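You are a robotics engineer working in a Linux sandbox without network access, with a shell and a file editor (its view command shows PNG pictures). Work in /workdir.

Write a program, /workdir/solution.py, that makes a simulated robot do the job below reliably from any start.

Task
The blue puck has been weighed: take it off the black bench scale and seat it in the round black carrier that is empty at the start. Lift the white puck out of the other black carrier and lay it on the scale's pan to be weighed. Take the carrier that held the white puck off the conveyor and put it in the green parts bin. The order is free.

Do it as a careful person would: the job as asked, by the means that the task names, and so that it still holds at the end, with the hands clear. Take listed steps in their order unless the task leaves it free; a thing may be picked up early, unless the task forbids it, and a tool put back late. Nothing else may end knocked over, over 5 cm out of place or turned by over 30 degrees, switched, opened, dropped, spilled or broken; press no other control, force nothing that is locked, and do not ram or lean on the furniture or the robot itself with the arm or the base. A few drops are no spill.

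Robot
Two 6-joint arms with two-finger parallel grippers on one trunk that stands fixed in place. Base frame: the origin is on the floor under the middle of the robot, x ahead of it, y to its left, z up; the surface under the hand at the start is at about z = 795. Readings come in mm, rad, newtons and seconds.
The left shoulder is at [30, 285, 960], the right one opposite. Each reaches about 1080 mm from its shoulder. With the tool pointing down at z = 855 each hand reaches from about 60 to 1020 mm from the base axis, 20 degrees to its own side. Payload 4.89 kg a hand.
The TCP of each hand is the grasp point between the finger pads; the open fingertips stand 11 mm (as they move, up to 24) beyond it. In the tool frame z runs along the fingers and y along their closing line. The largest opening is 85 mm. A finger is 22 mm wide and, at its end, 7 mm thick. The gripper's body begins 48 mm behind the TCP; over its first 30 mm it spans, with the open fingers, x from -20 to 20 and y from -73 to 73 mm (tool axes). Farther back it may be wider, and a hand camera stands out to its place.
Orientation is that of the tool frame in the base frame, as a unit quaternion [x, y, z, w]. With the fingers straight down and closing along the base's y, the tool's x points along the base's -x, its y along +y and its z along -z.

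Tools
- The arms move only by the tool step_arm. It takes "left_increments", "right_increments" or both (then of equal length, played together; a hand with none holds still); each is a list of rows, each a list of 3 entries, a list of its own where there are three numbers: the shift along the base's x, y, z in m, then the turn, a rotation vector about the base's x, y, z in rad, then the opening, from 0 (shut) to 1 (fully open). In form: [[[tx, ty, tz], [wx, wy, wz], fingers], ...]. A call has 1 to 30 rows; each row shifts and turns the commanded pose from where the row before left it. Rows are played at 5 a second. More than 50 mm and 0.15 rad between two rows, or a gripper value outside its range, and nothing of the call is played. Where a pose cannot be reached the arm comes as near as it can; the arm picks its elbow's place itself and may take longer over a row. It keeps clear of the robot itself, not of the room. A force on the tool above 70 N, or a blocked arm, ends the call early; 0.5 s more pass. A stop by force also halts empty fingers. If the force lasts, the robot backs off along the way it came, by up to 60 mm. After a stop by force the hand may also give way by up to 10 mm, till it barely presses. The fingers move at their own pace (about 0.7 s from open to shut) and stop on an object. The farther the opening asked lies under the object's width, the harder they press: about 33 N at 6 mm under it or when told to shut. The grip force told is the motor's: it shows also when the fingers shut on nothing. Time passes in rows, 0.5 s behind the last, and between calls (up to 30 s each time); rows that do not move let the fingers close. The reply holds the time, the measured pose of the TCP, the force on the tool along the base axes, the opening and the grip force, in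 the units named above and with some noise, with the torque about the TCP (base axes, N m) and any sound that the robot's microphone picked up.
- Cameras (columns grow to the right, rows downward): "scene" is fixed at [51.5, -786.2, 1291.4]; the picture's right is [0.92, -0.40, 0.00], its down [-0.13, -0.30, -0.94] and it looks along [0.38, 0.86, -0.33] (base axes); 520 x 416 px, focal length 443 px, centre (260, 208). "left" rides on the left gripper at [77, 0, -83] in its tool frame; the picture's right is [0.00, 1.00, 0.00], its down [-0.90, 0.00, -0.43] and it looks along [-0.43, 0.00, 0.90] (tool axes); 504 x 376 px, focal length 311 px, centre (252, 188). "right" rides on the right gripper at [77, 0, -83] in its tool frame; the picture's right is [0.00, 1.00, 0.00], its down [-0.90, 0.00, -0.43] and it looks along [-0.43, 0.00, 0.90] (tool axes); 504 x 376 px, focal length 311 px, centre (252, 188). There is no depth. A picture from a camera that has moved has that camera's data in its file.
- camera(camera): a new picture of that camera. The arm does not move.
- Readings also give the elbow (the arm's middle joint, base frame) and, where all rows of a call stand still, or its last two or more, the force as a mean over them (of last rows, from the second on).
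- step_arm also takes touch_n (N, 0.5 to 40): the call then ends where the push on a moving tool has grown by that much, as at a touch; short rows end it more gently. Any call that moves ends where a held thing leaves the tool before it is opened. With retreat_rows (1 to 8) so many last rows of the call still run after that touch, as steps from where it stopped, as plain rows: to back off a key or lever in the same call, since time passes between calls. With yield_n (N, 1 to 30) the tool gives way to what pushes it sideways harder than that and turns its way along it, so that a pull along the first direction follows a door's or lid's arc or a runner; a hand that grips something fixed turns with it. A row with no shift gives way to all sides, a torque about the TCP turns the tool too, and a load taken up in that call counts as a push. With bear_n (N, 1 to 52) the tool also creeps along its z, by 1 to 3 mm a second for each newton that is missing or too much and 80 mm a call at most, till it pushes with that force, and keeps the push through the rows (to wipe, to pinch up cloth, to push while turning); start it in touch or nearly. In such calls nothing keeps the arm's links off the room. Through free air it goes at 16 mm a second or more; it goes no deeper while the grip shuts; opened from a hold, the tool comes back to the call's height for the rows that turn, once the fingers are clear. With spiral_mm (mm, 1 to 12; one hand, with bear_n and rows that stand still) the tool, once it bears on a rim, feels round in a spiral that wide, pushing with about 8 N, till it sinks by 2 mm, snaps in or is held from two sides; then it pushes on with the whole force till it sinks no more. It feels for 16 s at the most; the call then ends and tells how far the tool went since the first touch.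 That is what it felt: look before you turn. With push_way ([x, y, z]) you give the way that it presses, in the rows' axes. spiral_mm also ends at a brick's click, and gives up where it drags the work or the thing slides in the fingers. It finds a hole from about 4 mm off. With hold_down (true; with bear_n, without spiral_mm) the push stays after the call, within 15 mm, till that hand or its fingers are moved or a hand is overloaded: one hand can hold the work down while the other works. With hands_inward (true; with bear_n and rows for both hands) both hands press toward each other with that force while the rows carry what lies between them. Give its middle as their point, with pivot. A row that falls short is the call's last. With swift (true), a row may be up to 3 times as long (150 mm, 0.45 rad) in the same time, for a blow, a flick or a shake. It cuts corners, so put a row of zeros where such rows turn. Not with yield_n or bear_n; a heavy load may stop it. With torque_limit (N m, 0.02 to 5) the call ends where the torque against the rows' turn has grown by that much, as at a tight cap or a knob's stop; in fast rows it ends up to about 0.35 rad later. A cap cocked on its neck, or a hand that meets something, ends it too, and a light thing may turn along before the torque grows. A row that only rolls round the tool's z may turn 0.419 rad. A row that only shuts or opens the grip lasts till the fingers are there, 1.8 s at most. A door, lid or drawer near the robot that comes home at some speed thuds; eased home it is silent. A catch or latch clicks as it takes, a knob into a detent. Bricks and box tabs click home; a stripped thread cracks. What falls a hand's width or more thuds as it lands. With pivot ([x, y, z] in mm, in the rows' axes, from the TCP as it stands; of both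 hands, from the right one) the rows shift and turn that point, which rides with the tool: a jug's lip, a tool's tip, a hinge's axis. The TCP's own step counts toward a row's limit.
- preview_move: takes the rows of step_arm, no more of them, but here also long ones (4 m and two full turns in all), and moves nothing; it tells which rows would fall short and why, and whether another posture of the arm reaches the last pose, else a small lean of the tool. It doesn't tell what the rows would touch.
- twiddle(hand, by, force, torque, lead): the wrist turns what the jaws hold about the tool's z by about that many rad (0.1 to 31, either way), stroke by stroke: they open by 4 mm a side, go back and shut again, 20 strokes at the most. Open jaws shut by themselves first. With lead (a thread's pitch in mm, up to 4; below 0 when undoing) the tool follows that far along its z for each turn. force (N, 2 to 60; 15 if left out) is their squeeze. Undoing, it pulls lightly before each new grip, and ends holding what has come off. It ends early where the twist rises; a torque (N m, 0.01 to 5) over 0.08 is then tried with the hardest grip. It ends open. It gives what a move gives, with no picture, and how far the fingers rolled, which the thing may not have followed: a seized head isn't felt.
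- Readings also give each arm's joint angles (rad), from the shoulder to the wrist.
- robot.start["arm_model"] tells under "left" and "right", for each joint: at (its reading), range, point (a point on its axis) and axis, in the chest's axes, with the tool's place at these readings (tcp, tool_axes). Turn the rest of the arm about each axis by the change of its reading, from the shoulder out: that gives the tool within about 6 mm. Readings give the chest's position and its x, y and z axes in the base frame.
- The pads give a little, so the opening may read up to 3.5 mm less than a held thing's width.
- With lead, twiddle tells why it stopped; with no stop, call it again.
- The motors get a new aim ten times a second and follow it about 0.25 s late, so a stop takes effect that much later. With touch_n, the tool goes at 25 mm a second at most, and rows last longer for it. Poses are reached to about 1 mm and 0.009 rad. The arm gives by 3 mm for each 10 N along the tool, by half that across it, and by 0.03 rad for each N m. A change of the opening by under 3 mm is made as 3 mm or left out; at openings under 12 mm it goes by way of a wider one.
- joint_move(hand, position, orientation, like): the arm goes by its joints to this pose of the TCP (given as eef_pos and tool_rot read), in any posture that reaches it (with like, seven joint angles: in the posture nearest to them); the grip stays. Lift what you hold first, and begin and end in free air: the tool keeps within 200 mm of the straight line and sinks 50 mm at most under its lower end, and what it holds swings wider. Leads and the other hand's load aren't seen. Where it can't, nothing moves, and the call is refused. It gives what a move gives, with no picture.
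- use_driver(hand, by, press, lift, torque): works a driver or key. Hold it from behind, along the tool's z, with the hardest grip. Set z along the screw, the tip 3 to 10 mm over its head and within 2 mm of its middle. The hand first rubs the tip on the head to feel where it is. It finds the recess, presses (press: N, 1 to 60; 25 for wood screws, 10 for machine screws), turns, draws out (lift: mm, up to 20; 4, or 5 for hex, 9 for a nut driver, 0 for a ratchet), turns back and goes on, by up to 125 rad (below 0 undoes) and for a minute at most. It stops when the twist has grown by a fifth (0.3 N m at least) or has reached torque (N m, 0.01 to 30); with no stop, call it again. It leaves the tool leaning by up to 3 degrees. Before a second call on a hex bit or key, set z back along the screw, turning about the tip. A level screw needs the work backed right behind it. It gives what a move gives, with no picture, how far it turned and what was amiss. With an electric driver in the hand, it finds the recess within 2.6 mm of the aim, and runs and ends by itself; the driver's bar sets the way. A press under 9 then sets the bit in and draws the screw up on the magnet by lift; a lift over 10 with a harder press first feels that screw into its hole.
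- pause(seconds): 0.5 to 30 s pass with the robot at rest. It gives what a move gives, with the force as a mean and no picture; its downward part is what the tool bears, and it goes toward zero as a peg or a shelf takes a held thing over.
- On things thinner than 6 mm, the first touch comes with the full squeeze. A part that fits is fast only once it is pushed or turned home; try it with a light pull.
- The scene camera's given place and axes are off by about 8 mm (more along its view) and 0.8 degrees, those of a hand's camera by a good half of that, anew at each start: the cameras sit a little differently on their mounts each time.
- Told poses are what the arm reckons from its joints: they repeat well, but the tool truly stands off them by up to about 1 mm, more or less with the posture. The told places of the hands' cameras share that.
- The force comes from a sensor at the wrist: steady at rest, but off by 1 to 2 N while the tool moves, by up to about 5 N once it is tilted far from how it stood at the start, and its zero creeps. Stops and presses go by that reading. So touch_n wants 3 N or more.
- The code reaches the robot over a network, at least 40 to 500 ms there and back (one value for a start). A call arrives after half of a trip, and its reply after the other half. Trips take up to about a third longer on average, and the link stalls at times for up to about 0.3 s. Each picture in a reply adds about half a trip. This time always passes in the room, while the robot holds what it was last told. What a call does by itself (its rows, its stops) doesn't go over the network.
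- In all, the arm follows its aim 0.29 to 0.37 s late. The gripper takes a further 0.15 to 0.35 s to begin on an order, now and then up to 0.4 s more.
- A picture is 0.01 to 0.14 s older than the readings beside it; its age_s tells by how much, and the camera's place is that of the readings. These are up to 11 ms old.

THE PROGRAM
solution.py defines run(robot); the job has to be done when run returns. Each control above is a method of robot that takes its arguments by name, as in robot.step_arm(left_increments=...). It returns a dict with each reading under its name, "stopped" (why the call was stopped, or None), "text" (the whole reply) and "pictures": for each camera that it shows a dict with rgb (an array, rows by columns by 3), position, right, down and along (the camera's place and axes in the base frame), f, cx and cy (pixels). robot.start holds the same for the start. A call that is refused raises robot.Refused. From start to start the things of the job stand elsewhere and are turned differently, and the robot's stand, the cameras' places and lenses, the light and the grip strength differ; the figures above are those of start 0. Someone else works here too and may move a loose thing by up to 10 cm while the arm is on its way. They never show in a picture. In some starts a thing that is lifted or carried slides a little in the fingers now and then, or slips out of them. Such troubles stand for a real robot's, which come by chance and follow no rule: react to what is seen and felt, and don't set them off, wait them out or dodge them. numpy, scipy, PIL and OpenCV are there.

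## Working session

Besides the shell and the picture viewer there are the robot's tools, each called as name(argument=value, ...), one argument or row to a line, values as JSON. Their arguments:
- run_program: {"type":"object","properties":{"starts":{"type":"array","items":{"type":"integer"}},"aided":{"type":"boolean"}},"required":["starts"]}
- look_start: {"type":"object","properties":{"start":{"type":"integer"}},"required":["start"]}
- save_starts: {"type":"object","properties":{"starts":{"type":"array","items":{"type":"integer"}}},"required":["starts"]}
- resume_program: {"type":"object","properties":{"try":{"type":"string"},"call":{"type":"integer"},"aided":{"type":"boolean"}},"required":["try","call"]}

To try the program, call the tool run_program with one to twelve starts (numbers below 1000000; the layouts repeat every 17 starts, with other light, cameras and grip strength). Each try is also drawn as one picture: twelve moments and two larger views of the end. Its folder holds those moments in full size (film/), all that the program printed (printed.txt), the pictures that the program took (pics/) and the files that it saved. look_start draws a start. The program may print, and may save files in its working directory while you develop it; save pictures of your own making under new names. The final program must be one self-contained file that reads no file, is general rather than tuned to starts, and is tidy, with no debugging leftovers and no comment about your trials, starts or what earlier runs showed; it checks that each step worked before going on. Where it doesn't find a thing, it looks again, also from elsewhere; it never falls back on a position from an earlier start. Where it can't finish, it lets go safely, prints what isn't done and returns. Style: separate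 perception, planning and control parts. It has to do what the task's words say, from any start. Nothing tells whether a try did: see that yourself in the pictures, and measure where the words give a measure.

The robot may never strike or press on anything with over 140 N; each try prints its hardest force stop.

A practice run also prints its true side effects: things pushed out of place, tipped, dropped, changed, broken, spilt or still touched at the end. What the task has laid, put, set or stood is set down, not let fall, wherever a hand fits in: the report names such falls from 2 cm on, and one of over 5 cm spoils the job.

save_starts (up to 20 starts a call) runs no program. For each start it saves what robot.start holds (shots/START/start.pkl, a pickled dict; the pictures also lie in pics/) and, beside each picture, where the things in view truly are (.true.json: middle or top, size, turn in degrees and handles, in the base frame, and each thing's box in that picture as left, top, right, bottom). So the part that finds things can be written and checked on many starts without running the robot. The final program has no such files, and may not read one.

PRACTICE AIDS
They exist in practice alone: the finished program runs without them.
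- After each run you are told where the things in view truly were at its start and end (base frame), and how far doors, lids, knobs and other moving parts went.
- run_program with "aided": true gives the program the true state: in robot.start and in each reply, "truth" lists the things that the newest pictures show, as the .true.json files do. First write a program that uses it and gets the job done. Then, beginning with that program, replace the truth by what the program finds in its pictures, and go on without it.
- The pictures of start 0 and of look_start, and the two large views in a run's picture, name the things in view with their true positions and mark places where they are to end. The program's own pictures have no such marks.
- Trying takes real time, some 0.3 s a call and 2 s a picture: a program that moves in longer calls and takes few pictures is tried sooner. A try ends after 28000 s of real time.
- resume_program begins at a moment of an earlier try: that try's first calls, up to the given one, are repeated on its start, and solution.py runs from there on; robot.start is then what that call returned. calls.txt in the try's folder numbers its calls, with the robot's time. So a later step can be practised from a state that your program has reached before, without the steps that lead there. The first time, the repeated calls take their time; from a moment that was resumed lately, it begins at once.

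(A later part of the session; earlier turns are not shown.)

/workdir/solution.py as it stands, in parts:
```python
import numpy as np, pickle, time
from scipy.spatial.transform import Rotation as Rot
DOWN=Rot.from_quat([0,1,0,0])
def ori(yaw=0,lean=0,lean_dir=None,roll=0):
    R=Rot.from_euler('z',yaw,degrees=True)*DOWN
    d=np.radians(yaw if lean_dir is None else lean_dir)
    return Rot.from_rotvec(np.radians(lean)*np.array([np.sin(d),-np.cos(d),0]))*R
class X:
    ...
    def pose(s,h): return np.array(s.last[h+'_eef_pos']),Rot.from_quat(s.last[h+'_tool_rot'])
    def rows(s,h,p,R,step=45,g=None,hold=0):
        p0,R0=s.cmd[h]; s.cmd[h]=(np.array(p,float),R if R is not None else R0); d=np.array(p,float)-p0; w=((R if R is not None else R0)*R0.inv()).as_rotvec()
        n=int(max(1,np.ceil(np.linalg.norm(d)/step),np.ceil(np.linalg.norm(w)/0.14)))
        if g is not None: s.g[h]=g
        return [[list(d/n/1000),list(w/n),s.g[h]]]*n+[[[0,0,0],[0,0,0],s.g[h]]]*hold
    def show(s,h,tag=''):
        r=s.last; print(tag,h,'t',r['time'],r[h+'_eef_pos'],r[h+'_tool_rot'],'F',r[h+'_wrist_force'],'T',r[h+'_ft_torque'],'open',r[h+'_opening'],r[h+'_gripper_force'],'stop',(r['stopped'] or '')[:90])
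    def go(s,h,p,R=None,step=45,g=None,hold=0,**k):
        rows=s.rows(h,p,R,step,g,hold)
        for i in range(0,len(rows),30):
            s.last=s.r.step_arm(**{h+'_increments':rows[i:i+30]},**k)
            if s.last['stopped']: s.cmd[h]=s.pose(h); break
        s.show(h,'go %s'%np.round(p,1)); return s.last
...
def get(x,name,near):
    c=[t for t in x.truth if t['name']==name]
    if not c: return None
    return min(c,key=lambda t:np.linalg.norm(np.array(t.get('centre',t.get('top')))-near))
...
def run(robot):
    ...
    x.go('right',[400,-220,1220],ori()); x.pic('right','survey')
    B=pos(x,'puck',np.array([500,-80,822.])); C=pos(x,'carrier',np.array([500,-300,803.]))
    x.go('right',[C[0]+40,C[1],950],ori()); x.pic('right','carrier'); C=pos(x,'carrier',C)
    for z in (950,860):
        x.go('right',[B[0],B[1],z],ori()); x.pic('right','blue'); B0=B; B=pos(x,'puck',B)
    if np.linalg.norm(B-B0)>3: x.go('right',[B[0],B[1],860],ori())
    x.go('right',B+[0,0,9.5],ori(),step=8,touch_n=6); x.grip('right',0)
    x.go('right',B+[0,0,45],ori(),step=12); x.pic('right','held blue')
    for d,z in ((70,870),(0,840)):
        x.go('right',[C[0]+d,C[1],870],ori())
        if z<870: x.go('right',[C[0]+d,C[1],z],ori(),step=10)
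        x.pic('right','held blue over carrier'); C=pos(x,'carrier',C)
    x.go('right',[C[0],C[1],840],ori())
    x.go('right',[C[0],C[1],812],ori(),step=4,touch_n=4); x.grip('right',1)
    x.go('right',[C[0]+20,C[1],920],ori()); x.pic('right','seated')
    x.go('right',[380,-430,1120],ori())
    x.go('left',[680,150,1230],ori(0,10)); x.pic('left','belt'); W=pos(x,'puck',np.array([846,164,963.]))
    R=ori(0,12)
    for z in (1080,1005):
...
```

run_program(
  starts=[0,1,2],
  aided=true,
)

```text
start 0: the program ran to its end; ended at 85 s after 69 calls; force stops 0; side effects: none; picture: runs/004_start0/film.png
truly, at the start (base frame, mm): puck middle [488.0, -135.0, 822.0], turned -90.0 degrees; carrier top [266.0, -159.0, 803.0], turned 57.0 degrees; puck middle [796.0, 114.0, 963.0], turned -90.0 degrees; bench scale pan top [488.0, -135.0, 813.0], turned -90.0 degrees; puck carrier middle [796.0, 114.0, 952.0], turned -90.0 degrees; good bin top [332.0, 181.0, 799.0], turned -175.0 degrees; start button middle [689.0, -355.0, 874.0], slid to -0.0 (shut 0.0, open 4.0); stop button middle [689.0, -417.0, 874.0], slid to -0.0 (shut 0.0, open 4.0); reset button middle [689.0, -479.0, 874.0], slid to -0.0 (shut 0.0, open 4.0); direction switch middle [790.0, -370.0, 881.0], turned to -30.0 degrees (shut -30.0, open 30.0); jog button middle [689.0, -541.0, 874.0], slid to -0.0 (shut 0.0, open 4.0); camera hold switch middle [790.0, -465.0, 881.0], turned to -30.0 degrees (shut -30.0, open 30.0); parts bin middle [332.0, 181.0, 857.0], turned -175.0 degrees; read button middle [689.0, -603.0, 874.0], slid to -0.0 (shut 0.0, open 4.0); speed dial middle [790.0, -560.0, 881.0], turned to 0.0 degrees (shut -60.0, open 60.0); bench scale middle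 [470.0, -135.0, 804.0], turned -90.0 degrees
truly, at the end (base frame, mm): puck middle [266.0, -159.0, 812.0], turned -90.0 degrees; carrier top [266.0, -159.0, 803.0], turned 57.0 degrees; puck middle [610.0, -90.0, 814.0], turned -108.0 degrees; bench scale pan top [488.0, -135.0, 813.0], turned -90.0 degrees; puck carrier middle [821.0, 192.0, 952.0], turned -91.0 degrees; good bin top [332.0, 181.0, 799.0], turned -175.0 degrees; parts bin middle [332.0, 181.0, 857.0], turned -175.0 degrees; bench scale tare button middle [384.0, -190.0, 814.0], slid to -0.0 (shut 0.0, open 2.0); stop button middle [689.0, -417.0, 874.0], slid to -0.0 (shut 0.0, open 4.0); reset button middle [689.0, -479.0, 874.0], slid to -0.0 (shut 0.0, open 4.0); start button middle [689.0, -355.0, 874.0], slid to -0.0 (shut 0.0, open 4.0); jog button middle [689.0, -541.0, 874.0], slid to -0.0 (shut 0.0, open 4.0); read button middle [689.0, -603.0, 874.0], slid to -0.0 (shut 0.0, open 4.0); puck carrier middle [266.0, -159.0, 801.0], turned 57.0 degrees; bench scale middle [470.0, -135.0, 804.0], turned -90.0 degrees
truly, parts that move: start button slides from 0 (shut) to 4 (open) mm: -0 at the start, -0 to -0 on the way, -0 at the end; stop button slides from 0 (shut) to 4 (open) mm: -0 at the start, -0 to -0 on the way, -0 at the end; reset button slides from 0 (shut) to 4 (open) mm: -0 at the start, -0 to -0 on the way, -0 at the end; direction switch turns from -30 (shut) to 30 (open) degrees: -30 at the start, -30 to -30 on the way, -30 at the end; jog button slides from 0 (shut) to 4 (open) mm: -0 at the start, -0 to -0 on the way, -0 at the end; camera hold switch turns from -30 (shut) to 30 (open) degrees: -30 at the start, -30 to -30 on the way, -30 at the end; read button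 slides from 0 (shut) to 4 (open) mm: -0 at the start, -0 to -0 on the way, -0 at the end; speed dial turns from -60 (shut) to 60 (open) degrees: 0 at the start, 0 to 0 on the way, 0 at the end
0.1, 0.0, -0.3] T [0.0, 0.03, 0.0] open 0.0 26.9 stop 
pic 20 left held carrier over bin [('puck', [266.0, -159.0, 812.0], 0), ('puck', [610.0, -90.0, 814.0], 16), ('puck carrier', [821.0, 192.0, 952.0], 0), ('parts bin', [332.0, 181.0, 857.0], 0), ('bench scale', [470.0, -135.0, 804.0], 0), ('puck carrier', [266.0, -159.0, 801.0], 0)]
tilt check [  2.81212553 -48.35591127 -19.63059589] [-81.46240673   6.4305073   85.27323651]
go [ 330.5  214.4 1004.6] left t 75.0 [330.5, 213.0, 1004.0] [-0.041, 0.996, -0.078, -0.021] F [0.1, -0.2, -0.1] T [0.01, 0.03, -0.02] open 0.0 26.8 stop 
pic 21 left held carrier over bin [('puck', [266.0, -159.0, 812.0], 0), ('puck', [610.0, -90.0, 814.0], 16), ('puck carrier', [821.0, 192.0, 952.0], 0), ('parts bin', [332.0, 181.0, 857.0], 0), ('bench scale', [470.0, -135.0, 804.0], 0), ('puck carrier', [266.0, -159.0, 801.0], 0)]
go [330.5 214.4 854.6] left t 77.2 [329.9, 213.2, 854.8] [-0.04, 0.996, -0.078, -0.022] F [0.0, 0.0, 0.3] T [-0.01, 0.0, 0.0] open 0.0 26.7 stop 
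pic 22 left in bin [('puck', [266.0, -159.0, 812.0], 0), ('puck', [610.0, -90.0, 814.0], 16), ('puck carrier', [821.0, 192.0, 952.0], 0), ('parts bin', [332.0, 181.0, 857.0], 0), ('bench scale', [470.0, -135.0, 804.0], 0), ('puck carrier', [266.0, -159.0, 801.0], 0)]
go [330.5 214.4 819.6] left t 79.5 [330.6, 212.8, 832.9] [-0.04, 0.996, -0.077, -0.023] F [0.2, -0.1, 0.4] T [0.01, 0.06, -0.01] open 0.0 26.6 stop stopped in row 8 (left hand): the force on the tool changed by as much as was asked; the c
pic 23 left in bin [('puck', [266.0, -159.0, 812.0], 0), ('puck', [610.0, -90.0, 814.0], 16), ('puck carrier', [821.0, 192.0, 952.0], 0), ('parts bin', [332.0, 181.0, 857.0], 0), ('bench scale', [470.0, -135.0, 804.0], 0), ('puck carrier', [266.0, -159.0, 801.0], 0)]
grip 0.28 left t 81.1 [330.6, 212.8, 833.0] [-0.04, 0.996, -0.078, -0.022] F [-0.3, 0.1, 0.2] T [-0.02, -0.03, -0.01] open 23.9 0.1 stop 
go [330.6 212.8 993. ] left t 82.7 [330.1, 212.8, 992.8] [-0.041, 0.996, -0.082, -0.021] F [-0.2, -0.3, -0.1] T [0.03, -0.02, -0.01] open 23.9 0.1 stop 
go [ 372.  181. 1100.] left t 84.8 [371.9, 181.1, 1100.0] [-0.003, 1.0, -0.003, 0.002] F [-0.3, 0.3, -0.2] T [-0.05, -0.04, -0.01] open 85.1 0.1 stop 
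pic 24 left binned [('puck', [266.0, -159.0, 812.0], 0), ('puck', [610.0, -90.0, 814.0], 16), ('puck carrier', [821.0, 192.0, 952.0], 0), ('parts bin', [332.0, 181.0, 857.0], 0), ('puck carrier', [266.0, -159.0, 801.0], 0), ('bench scale', [470.0, -135.0, 804.0], 0)]

start 1: the program ran to its end; ended at 79 s after 69 calls; force stops 0; side effects: none; picture: runs/004_start1/film.png
truly, at the start (base frame, mm): puck middle [538.0, -35.0, 822.0], turned -90.0 degrees; carrier top [451.0, -211.0, 803.0], turned -15.0 degrees; puck middle [846.0, 214.0, 963.0], turned -90.0 degrees; bench scale pan top [538.0, -35.0, 813.0], turned -90.0 degrees; puck carrier middle [846.0, 214.0, 952.0], turned -90.0 degrees; good bin top [486.0, 321.0, 799.0], turned -37.0 degrees; parts bin middle [486.0, 321.0, 857.0], turned -37.0 degrees; bench scale tare button middle [434.0, -90.0, 814.0], slid to -0.0 (shut 0.0, open 2.0); puck carrier middle [451.0, -211.0, 801.0], turned -15.0 degrees
truly, at the end (base frame, mm): puck middle [451.0, -211.0, 812.0], turned -90.0 degrees; carrier top [451.0, -211.0, 803.0], turned -15.0 degrees; puck middle [538.0, -35.0, 822.0], turned -94.0 degrees; bench scale pan top [538.0, -35.0, 813.0], turned -90.0 degrees; puck carrier middle [478.0, 328.0, 805.0], turned -91.0 degrees; good bin top [488.0, 319.0, 799.0], turned -37.0 degrees; parts bin middle [488.0, 319.0, 857.0], turned -37.0 degrees; puck carrier middle [451.0, -211.0, 801.0], turned -15.0 degrees; jog button middle [739.0, -441.0, 874.0], slid to -0.0 (shut 0.0, open 4.0); reset button middle [739.0, -379.0, 874.0], slid to -0.0 (shut 0.0, open 4.0); read button middle [739.0, -503.0, 874.0], slid to -0.0 (shut 0.0, open 4.0)
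truly, parts that move: bench scale tare button slides from 0 (shut) to 2 (open) mm: -0 at the start, -0 to -0 on the way, -0 at the end; start button slides from 0 (shut) to 4 (open) mm: -0 at the start, -0 to -0 on the way, -0 at the end; stop button slides from 0 (shut) to 4 (open) mm: -0 at the start, -0 to -0 on the way, -0 at the end; reset button slides from 0 (shut) to 4 (open) mm: -0 at the start, -0 to -0 on the way, -0 at the end; jog button slides from 0 (shut) to 4 (open) mm: -0 at the start, -0 to -0 on the way, -0 at the end; direction switch turns from -30 (shut) to 30 (open) degrees: -30 at the start, -30 to -30 on the way, -30 at the end; camera hold switch turns from -30 (shut) to 30 (open) degrees: -30 at the start, -30 to -30 on the way, -30 at the end; read button slides from 0 (shut) to 4 (open) mm: -0 at the start, -0 to -0 on the way, -0 at the end
 open 11.2 37.9 stop 
pic 20 left held carrier over bin [('puck', [451.0, -211.0, 812.0], 0), ('puck', [538.0, -35.0, 822.0], 0), ('puck carrier', [529.0, 322.0, 980.0], 3), ('parts bin', [486.0, 321.0, 857.0], 0), ('puck carrier', [451.0, -211.0, 801.0], 0), ('bench scale', [520.0, -35.0, 804.0], 0)]
tilt check [-30.26660369 -37.81712451 -19.63059589] [-56.23551679  59.28778784  85.27323651]
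go [ 507.2  346.8 1004.6] left t 69.2 [498.5, 337.0, 1006.6] [-0.107, 0.993, -0.048, -0.033] F [0.3, -0.2, -0.1] T [0.0, 0.03, 0.0] open 0.0 27.6 stop stopped in row 10 (left hand): the held thing left the tool; the commanded pose is now the
pic 21 left held carrier over bin [('puck', [451.0, -211.0, 812.0], 0), ('puck', [538.0, -35.0, 822.0], 0), ('puck carrier', [470.0, 318.0, 805.0], 180), ('parts bin', [488.0, 319.0, 857.0], 0), ('puck carrier', [451.0, -211.0, 801.0], 0), ('bench scale', [520.0, -35.0, 804.0], 0)]
go [507.2 346.8 854.6] left t 71.5 [507.1, 346.4, 854.7] [0.32, 0.944, -0.066, -0.051] F [-0.3, 0.3, 0.6] T [-0.04, -0.07, 0.01] open 0.0 27.5 stop 
pic 22 left in bin [('puck', [451.0, -211.0, 812.0], 0), ('puck', [538.0, -35.0, 822.0], 0), ('puck carrier', [470.0, 318.0, 805.0], 180), ('parts bin', [488.0, 319.0, 857.0], 0), ('bench scale', [520.0, -35.0, 804.0], 0), ('puck carrier', [451.0, -211.0, 801.0], 0)]
go [507.2 346.8 819.6] left t 73.7 [506.9, 346.6, 836.5] [0.318, 0.944, -0.065, -0.051] F [0.2, 0.4, 1.9] T [-0.1, -0.08, 0.02] open 0.0 27.3 stop stopped in row 7 (left hand): the force on the tool changed by as much as was asked; the c
pic 23 left in bin [('puck', [451.0, -211.0, 812.0], 0), ('puck', [538.0, -35.0, 822.0], 0), ('puck carrier', [470.0, 318.0, 805.0], 180), ('parts bin', [488.0, 319.0, 857.0], 0), ('bench scale', [520.0, -35.0, 804.0], 0), ('puck carrier', [451.0, -211.0, 801.0], 0)]
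grip 0.28 left t 75.3 [507.1, 346.7, 838.3] [0.318, 0.944, -0.065, -0.05] F [0.0, 0.6, 5.8] T [-0.07, -0.05, -0.01] open 24.0 0.1 stop 
go [507.1 346.7 998.3] left t 76.8 [507.4, 346.8, 998.0] [0.318, 0.944, -0.065, -0.05] F [0.1, 0.0, 0.5] T [-0.02, -0.01, -0.02] open 24.0 0.1 stop 
go [ 526.  321. 1100.] left t 78.7 [526.2, 321.3, 1099.6] [-0.002, 1.0, 0.001, 0.0] F [0.0, -0.6, 1.0] T [0.06, -0.01, -0.01] open 85.1 0.1 stop 
pic 24 left binned [('puck', [451.0, -211.0, 812.0], 0), ('puck', [538.0, -35.0, 822.0], 0), ('puck carrier', [478.0, 328.0, 805.0], 180), ('parts bin', [488.0, 319.0, 857.0], 0), ('puck carrier', [451.0, -211.0, 801.0], 0)]

start 2: the program ran to its end; ended at 93 s after 69 calls; force stops 0; side effects: none; picture: runs/004_start2/film.png
truly, at the start (base frame, mm): puck middle [538.0, -135.0, 822.0], turned -90.0 degrees; carrier top [617.0, -356.0, 803.0], turned 138.0 degrees; puck middle [846.0, 114.0, 963.0], turned -90.0 degrees; bench scale pan top [538.0, -135.0, 813.0], turned -90.0 degrees; puck carrier middle [846.0, 114.0, 952.0], turned -90.0 degrees; good bin top [435.0, 261.0, 799.0], turned 18.0 degrees; bench scale tare button middle [434.0, -190.0, 814.0], slid to -0.0 (shut 0.0, open 2.0); puck carrier middle [617.0, -356.0, 801.0], turned 138.0 degrees; start button middle [739.0, -355.0, 874.0], slid to -0.0 (shut 0.0, open 4.0); bench scale middle [520.0, -135.0, 804.0], turned -90.0 degrees; parts bin middle [435.0, 261.0, 857.0], turned 18.0 degrees; stop button middle [739.0, -417.0, 874.0], slid to -0.0 (shut 0.0, open 4.0); reset button middle [739.0, -479.0, 874.0], slid to -0.0 (shut 0.0, open 4.0)
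truly, at the end (base frame, mm): puck middle [596.0, -356.0, 817.0], turned -84.0 degrees; carrier top [617.0, -356.0, 803.0], turned 138.0 degrees; puck middle [539.0, -135.0, 822.0], turned -93.0 degrees; bench scale pan top [538.0, -135.0, 813.0], turned -90.0 degrees; puck carrier middle [439.0, 247.0, 805.0], turned -162.0 degrees; good bin top [435.0, 261.0, 799.0], turned 18.0 degrees; parts bin middle [435.0, 261.0, 857.0], turned 18.0 degrees; bench scale tare button middle [434.0, -190.0, 814.0], slid to -0.0 (shut 0.0, open 2.0); puck carrier middle [617.0, -356.0, 801.0], turned 138.0 degrees; stop button middle [739.0, -417.0, 874.0], slid to -0.0 (shut 0.0, open 4.0); reset button middle [739.0, -479.0, 874.0], slid to -0.0 (shut 0.0, open 4.0); start button middle [739.0, -355.0, 874.0], slid to -0.0 (shut 0.0, open 4.0); jog button middle [739.0, -541.0, 874.0], slid to -0.0 (shut 0.0, open 4.0)
truly, parts that move: bench scale tare button slides from 0 (shut) to 2 (open) mm: -0 at the start, -0 to -0 on the way, -0 at the end; start button slides from 0 (shut) to 4 (open) mm: -0 at the start, -0 to -0 on the way, -0 at the end; stop button slides from 0 (shut) to 4 (open) mm: -0 at the start, -0 to -0 on the way, -0 at the end; reset button slides from 0 (shut) to 4 (open) mm: -0 at the start, -0 to -0 on the way, -0 at the end; direction switch turns from -30 (shut) to 30 (open) degrees: -30 at the start, -30 to -30 on the way, -30 at the end; camera hold switch turns from -30 (shut) to 30 (open) degrees: -30 at the start, -30 to -30 on the way, -30 at the end; read button slides from 0 (shut) to 4 (open) mm: -0 at the start, -0 to -0 on the way, -0 at the end; speed dial turns from -60 (shut) to 60 (open) degrees: 0 at the start, 0 to 0 on the way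, 0 at the end
'parts bin', [435.0, 261.0, 857.0], 0)]
go [ 435.  261. 1010.] left t 78.1 [435.6, 261.3, 1010.2] [0.708, -0.706, -0.001, 0.001] F [-0.3, -0.2, -1.1] T [0.03, 0.01, -0.02] open 11.2 23.7 stop 
pic 20 left held carrier over bin [('puck', [596.0, -356.0, 817.0], 0), ('puck', [539.0, -135.0, 822.0], 0), ('puck carrier', [479.0, 262.0, 984.0], 0), ('parts bin', [435.0, 261.0, 857.0], 0), ('puck carrier', [617.0, -356.0, 801.0], 0)]
tilt check [ 13.61776416 -46.4839618  -19.63059589] [-80.82107992 -12.05936047  85.27323651]
go [ 426.   293.2 1004.6] left t 82.1 [425.6, 293.5, 1005.4] [-0.154, 0.985, -0.081, -0.013] F [-0.3, -0.2, -0.5] T [0.1, -0.02, 0.01] open 11.2 23.4 stop 
pic 21 left held carrier over bin [('puck', [596.0, -356.0, 817.0], 0), ('puck', [539.0, -135.0, 822.0], 0), ('puck carrier', [439.0, 248.0, 986.0], 9), ('parts bin', [435.0, 261.0, 857.0], 0), ('puck carrier', [617.0, -356.0, 801.0], 0)]
go [426.  293.2 854.6] left t 84.5 [426.0, 293.7, 855.6] [-0.154, 0.985, -0.081, -0.012] F [-0.3, 0.2, -0.5] T [0.05, 0.0, 0.03] open 11.2 23.8 stop 
pic 22 left in bin [('puck', [596.0, -356.0, 817.0], 0), ('puck', [539.0, -135.0, 822.0], 0), ('puck carrier', [440.0, 248.0, 836.0], 9), ('parts bin', [435.0, 261.0, 857.0], 0), ('puck carrier', [617.0, -356.0, 801.0], 0), ('bench scale', [520.0, -135.0, 804.0], 0)]
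go [426.  293.2 819.6] left t 87.2 [426.0, 293.1, 833.2] [-0.154, 0.985, -0.08, -0.013] F [-0.1, -0.2, -0.1] T [0.09, 0.04, 0.02] open 11.2 23.4 stop stopped in row 8 (left hand): the force on the tool changed by as much as was asked; the c
pic 23 left in bin [('puck', [596.0, -356.0, 817.0], 0), ('puck', [539.0, -135.0, 822.0], 0), ('puck carrier', [440.0, 248.0, 814.0], 9), ('parts bin', [435.0, 261.0, 857.0], 0), ('puck carrier', [617.0, -356.0, 801.0], 0), ('bench scale', [520.0, -135.0, 804.0], 0)]
grip 0.28 left t 89.0 [426.0, 293.1, 833.3] [-0.154, 0.985, -0.08, -0.013] F [-0.3, 0.1, 0.4] T [0.0, -0.02, 0.02] open 23.5 0.0 stop 
go [426.  293.1 993.3] left t 90.6 [425.3, 293.3, 992.8] [-0.154, 0.985, -0.081, -0.012] F [-0.1, 0.2, 0.1] T [-0.02, 0.0, 0.0] open 23.5 0.0 stop 
go [ 475.  261. 1100.] left t 92.6 [474.6, 260.8, 1100.2] [0.0, 1.0, -0.001, -0.001] F [-0.2, 0.6, 0.0] T [-0.07, -0.02, 0.0] open 85.3 0.0 stop 
pic 24 left binned [('puck', [596.0, -356.0, 817.0], 0), ('puck', [539.0, -135.0, 822.0], 0), ('puck carrier', [439.0, 247.0, 805.0], 0), ('parts bin', [435.0, 261.0, 857.0], 0), ('puck carrier', [617.0, -356.0, 801.0], 0)]
```

```bash
cd /workdir; cat > dev/brief.py <<'E'
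import sys,re
for l in open(sys.argv[1]+'/printed.txt'):
    l=l.strip().replace('.0,',',').replace('.0]',']').replace("'",'').replace('puck carrier','K').replace('parts bin','bin').replace('bench scale','S')
    if l.startswith('pic'):
        l=re.sub(r'\((bin|S),[^)]*\),? ?','',l)
    else:
        l=re.sub(r' T \[[^]]*\]','',l); l=re.sub(r'\] \[[^]]*\] F','] F',l); l=l.replace('stopped in row','').replace('the force on the tool changed by as much as was asked; the c','touch')
    print(l[:170])
E
python3 dev/brief.py runs/004_start0 | sed -n '27,46p'; echo; python3 dev/brief.py runs/004_start2 | sed -n '12,25p'; echo;  python3 dev/brief.py runs/004_start1 | grep -E "pic (5|6|7|13|14|15|19|20)"; python3 dev/brief.py runs/004_start1 | sed -n '51,61p'
```

```text
pic 9 left belt [(puck, [266, -159, 812], 0), (puck, [796, 114, 963], 0), (K, [796, 114, 952], 0), (K, [266, -159, 801], 0), ]
go [ 796.  114. 1080.] left t 33.3 [795.5, 114, 1080.6] F [0, -0.2, -0.2] open 85.1 0.0 stop
pic 10 left white [(puck, [266, -159, 812], 0), (puck, [796, 114, 963], 0), (K, [796, 114, 952], 0), (K, [266, -159, 801], 0), ]
go [ 796.  114. 1005.] left t 35.7 [795.5, 114.2, 1005.8] F [0, -0.3, 0.3] open 85.1 0.2 stop
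pic 11 left white [(puck, [266, -159, 812], 0), (puck, [796, 114, 963], 0), (K, [796, 114, 952], 0), (K, [266, -159, 801], 0), ]
go [795.  114.  975.5] left t 37.8 [795.3, 113.4, 975.4] F [-0.1, -0.3, 0.4] open 85.1 0.0 stop
grip 0.00 left t 40.1 [795.3, 113.4, 975.7] F [0, -0.4, 0.2] open 76.0 32.2 stop
go [ 796.  114. 1013.] left t 41.7 [795.3, 113.3, 1013.3] F [0.1, -0.2, -1] open 76.0 32.3 stop
pic 12 left held white [(puck, [266, -159, 812], 0), (puck, [796, 113, 1000], 0), (K, [796, 114, 952], 0), (K, [266, -159, 801], 0), ]
go [ 548. -135. 1013.] left t 44.4 [547.8, -135.1, 1013.3] F [0.4, 0, -0.3] open 26.8 0.9 stop  8 (left hand): the held thing left the tool; the commanded pose is now the
pic 13 left held white over scale [(puck, [266, -159, 812], 0), (puck, [601, -85, 816], 18), (K, [796, 114, 952], 0), (K, [266, -159, 801], 0), ]
go [ 488. -135. 1013.] left t 45.8 [488.5, -134.9, 1012.5] F [0, -0.2, 0.1] open 0.0 25.3 stop
go [ 488. -135.  860.] left t 47.4 [488.2, -135.3, 860.5] F [-0.1, -0.1, 0.3] open 0.0 25.6 stop
pic 14 left held white low [(puck, [266, -159, 812], 0), (puck, [606, -88, 815], 17), (K, [796, 114, 952], 0), (K, [266, -159, 801], 0), ]
go [ 488. -135.  850.] left t 48.5 [488.2, -135.3, 850.2] F [-0.4, -0.3, 0.4] open 0.0 25.5 stop
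go [ 488. -135.  825.] left t 50.4 [488.3, -135.3, 837.9] F [0.5, -0.2, 1.1] open 0.0 23.4 stop  6 (left hand): touch
grip 1.00 left t 52.4 [488.2, -135.2, 837.8] F [0, -0.4, 0.2] open 85.1 0.0 stop
go [ 488. -135. 1030.] left t 54.4 [487.2, -134.7, 1030.4] F [-0.4, 0.2, -0.2] open 85.1 0.0 stop
pic 15 left white on scale [(puck, [266, -159, 812], 0), (puck, [610, -90, 814], 16), (K, [796, 114, 952], 0), (K, [266, -159, 801], 0), ]
go [ 520.  250. 1130.] left t 57.1 [519.5, 250.8, 1129.9] F [-0.2, -0.3, 0.3] open 85.1 0.0 stop

grip 0.00 right t 15.3 [538.9, -135, 831.6] F [0.2, -0.3, 0.4] open 76.2 23.5 stop
go [ 538. -135.  867.] right t 16.7 [538.7, -135, 867.4] F [-0.3, 0.2, -1.7] open 76.2 23.6 stop
pic 5 right held blue [(puck, [538, -135, 858], 0), (puck, [846, 114, 963], 0), (K, [846, 114, 952], 0), (K, [617, -356, 801], 0), ]
go [ 687. -356.  870.] right t 20.0 [683.8, -356.4, 868.1] F [-12.7, 1.9, -2.5] open 72.8 22.2 stop
pic 6 right held blue over carrier [(puck, [662, -356, 858], 0), (puck, [846, 114, 963], 0), (K, [846, 114, 952], 0), (K, [617, -356, 801], 0), ]
go [ 617. -356.  870.] right t 21.6 [617.4, -356.7, 870.3] F [0.2, -0.2, -1.4] open 72.8 22.6 stop
go [ 617. -356.  840.] right t 23.0 [617.5, -355.8, 840.1] F [-0.4, -0.2, -1] open 72.8 22.4 stop
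pic 7 right held blue over carrier [(puck, [596, -356, 829], 1), (puck, [846, 114, 963], 0), (K, [846, 114, 952], 0), (K, [617, -356, 801], 0), ]
go [ 617. -356.  840.] right t 24.4 [617.5, -356.2, 840] F [-0.3, 0.2, -1.2] open 72.8 22.8 stop
go [ 617. -356.  812.] right t 26.2 [617.9, -356.2, 828.4] F [0.6, -0.2, -1.5] open 72.8 22.8 stop  5 (right hand): the force on the tool changed by as much as was asked;
grip 1.00 right t 27.6 [617.7, -356.2, 828.3] F [0.2, -0.3, -0.1] open 85.3 0.0 stop
go [ 637. -356.  920.] right t 29.0 [636.5, -355.1, 920.5] F [0.7, 0.5, -0.1] open 85.3 0.1 stop
pic 8 right seated [(puck, [596, -356, 817], 0), (puck, [846, 114, 963], 0), (K, [846, 114, 952], 0), (K, [617, -356, 801], 0), ]
go [ 380 -430 1120] right t 31.8 [379.6, -429.1, 1119.3] F [0.7, 0.4, -0.2] open 85.3 0.1 stop

pic 5 right held blue [(puck, [538, -35, 858], 0), (puck, [846, 214, 963], 0), (K, [846, 214, 952], 0), (K, [451, -211, 801], 0), ]
pic 6 right held blue over carrier [(puck, [521, -211, 861], 0), (puck, [846, 214, 963], 0), (K, [846, 214, 952], 0), (K, [451, -211, 801], 0), ]
pic 7 right held blue over carrier [(puck, [451, -211, 831], 0), (puck, [846, 214, 963], 0), (K, [846, 214, 952], 0), (K, [451, -211, 801], 0), ]
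pic 13 left held white over scale [(puck, [451, -211, 812], 0), (puck, [598, -35, 997], 0), (K, [846, 214, 952], 0), (K, [451, -211, 801], 0), ]
pic 14 left held white low [(puck, [451, -211, 812], 0), (puck, [538, -35, 844], 0), (K, [846, 214, 952], 0), (K, [451, -211, 801], 0), ]
pic 15 left white on scale [(puck, [451, -211, 812], 0), (puck, [538, -35, 822], 0), (K, [846, 214, 952], 0), (K, [451, -211, 801], 0), ]
pic 19 left held carrier [(puck, [451, -211, 812], 0), (puck, [538, -35, 822], 0), (K, [844, 215, 981], 0), (K, [451, -211, 801], 0), ]
pic 20 left held carrier over bin [(puck, [451, -211, 812], 0), (puck, [538, -35, 822], 0), (K, [529, 322, 980], 3), (K, [451, -211, 801], 0), ]
pic 18 left belt carrier [(puck, [451, -211, 812], 0), (puck, [538, -35, 822], 0), (K, [846, 214, 952], 0), (K, [451, -211, 801], 0), ]
go [801.2 214.  988. ] left t 58.2 [800.7, 214.6, 988] F [-0.2, 0.3, 0.8] open 25.3 0.0 stop
go [801.2 214.  968. ] left t 60.0 [800.8, 214.7, 977.2] F [0.3, 0.2, 1.5] open 25.3 0.1 stop  6 (left hand): touch
go [800.8 214.7 978.2] left t 60.9 [800.7, 214.6, 978.2] F [0.6, 0, 1.3] open 25.3 0.0 stop
grip 0.00 left t 62.5 [800.7, 214.6, 978.3] F [0.6, 0.5, 1.6] open 11.2 37.8 stop
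go [ 800.8  214.7 1007.2] left t 63.8 [800, 214.5, 1006.6] F [0.1, 0.7, -1.2] open 11.2 37.5 stop
pic 19 left held carrier [(puck, [451, -211, 812], 0), (puck, [538, -35, 822], 0), (K, [844, 215, 981], 0), (K, [451, -211, 801], 0), ]
go [ 486.  321. 1010.] left t 66.5 [485.4, 321.5, 1009.2] F [0.5, -0.1, -0.6] open 11.2 37.9 stop
pic 20 left held carrier over bin [(puck, [451, -211, 812], 0), (puck, [538, -35, 822], 0), (K, [529, 322, 980], 3), (K, [451, -211, 801], 0), ]
tilt check [-30.26660369 -37.81712451 -19.63059589] [-56.23551679  59.28778784  85.27323651]
go [ 507.2  346.8 1004.6] left t 69.2 [498.5, 337, 1006.6] F [0.3, -0.2, -0.1] open 0.0 27.6 stop  10 (left hand): the held thing left the tool; the commanded pose is now
```

```bash
cd /workdir
python3 - <<'E'
s=open('/workdir/solution.py').read()
s=s.replace("import numpy as np, pickle, time","import numpy as np, pickle, time\n_f=open('log.txt','w')\ndef print(*a): _f.write(' '.join(str(x) for x in a)+'\\n'); _f.flush()")
s=s.replace("for d,z in ((70,870),(0,840)):\n        x.go('right',[C[0]+d,C[1],870],ori())\n        if z<870: x.go('right',[C[0]+d,C[1],z],ori(),step=10)",
"for d,z in ((0,900),(0,840)):\n        x.go('right',[C[0]+d,C[1],z],ori())")
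s=s.replace("        r=s.last; print(tag,h,","""        r=s.last
        p,R=s.pose(h)
        for t in r.get('truth',[]):
            if t['name'] in ('puck','puck carrier') and np.linalg.norm(t['centre']-p)<70 and r[h+'_opening']<80 and r[h+'_gripper_force']>10: print('INHAND',h,r['time'],t['name'],R.inv().apply(t['centre']-p).round(0),t['tilt'],'at',p.round(),r[h+'_opening'],r[h+'_gripper_force'])
        print(tag,h,""")
s=s.replace("for i in range(0,len(rows),30):\n            s.last=s.r.step_arm(**{h+'_increments':rows[i:i+30]},**k)","for i in range(0,len(rows),30):\n            s.last=s.r.step_arm(**{h+'_increments':rows[i:i+30]},**k)")
open('/workdir/solution.py','w').write(s)
E
grep -n "for d,z" -A3 solution.py; cp solution.py dev/aided1.py
```

```text
61:    for d,z in ((0,900),(0,840)):
62-        x.go('right',[C[0]+d,C[1],z],ori())
63-        x.pic('right','held blue over carrier'); C=pos(x,'carrier',C)
64-    x.go('right',[C[0],C[1],840],ori())
```

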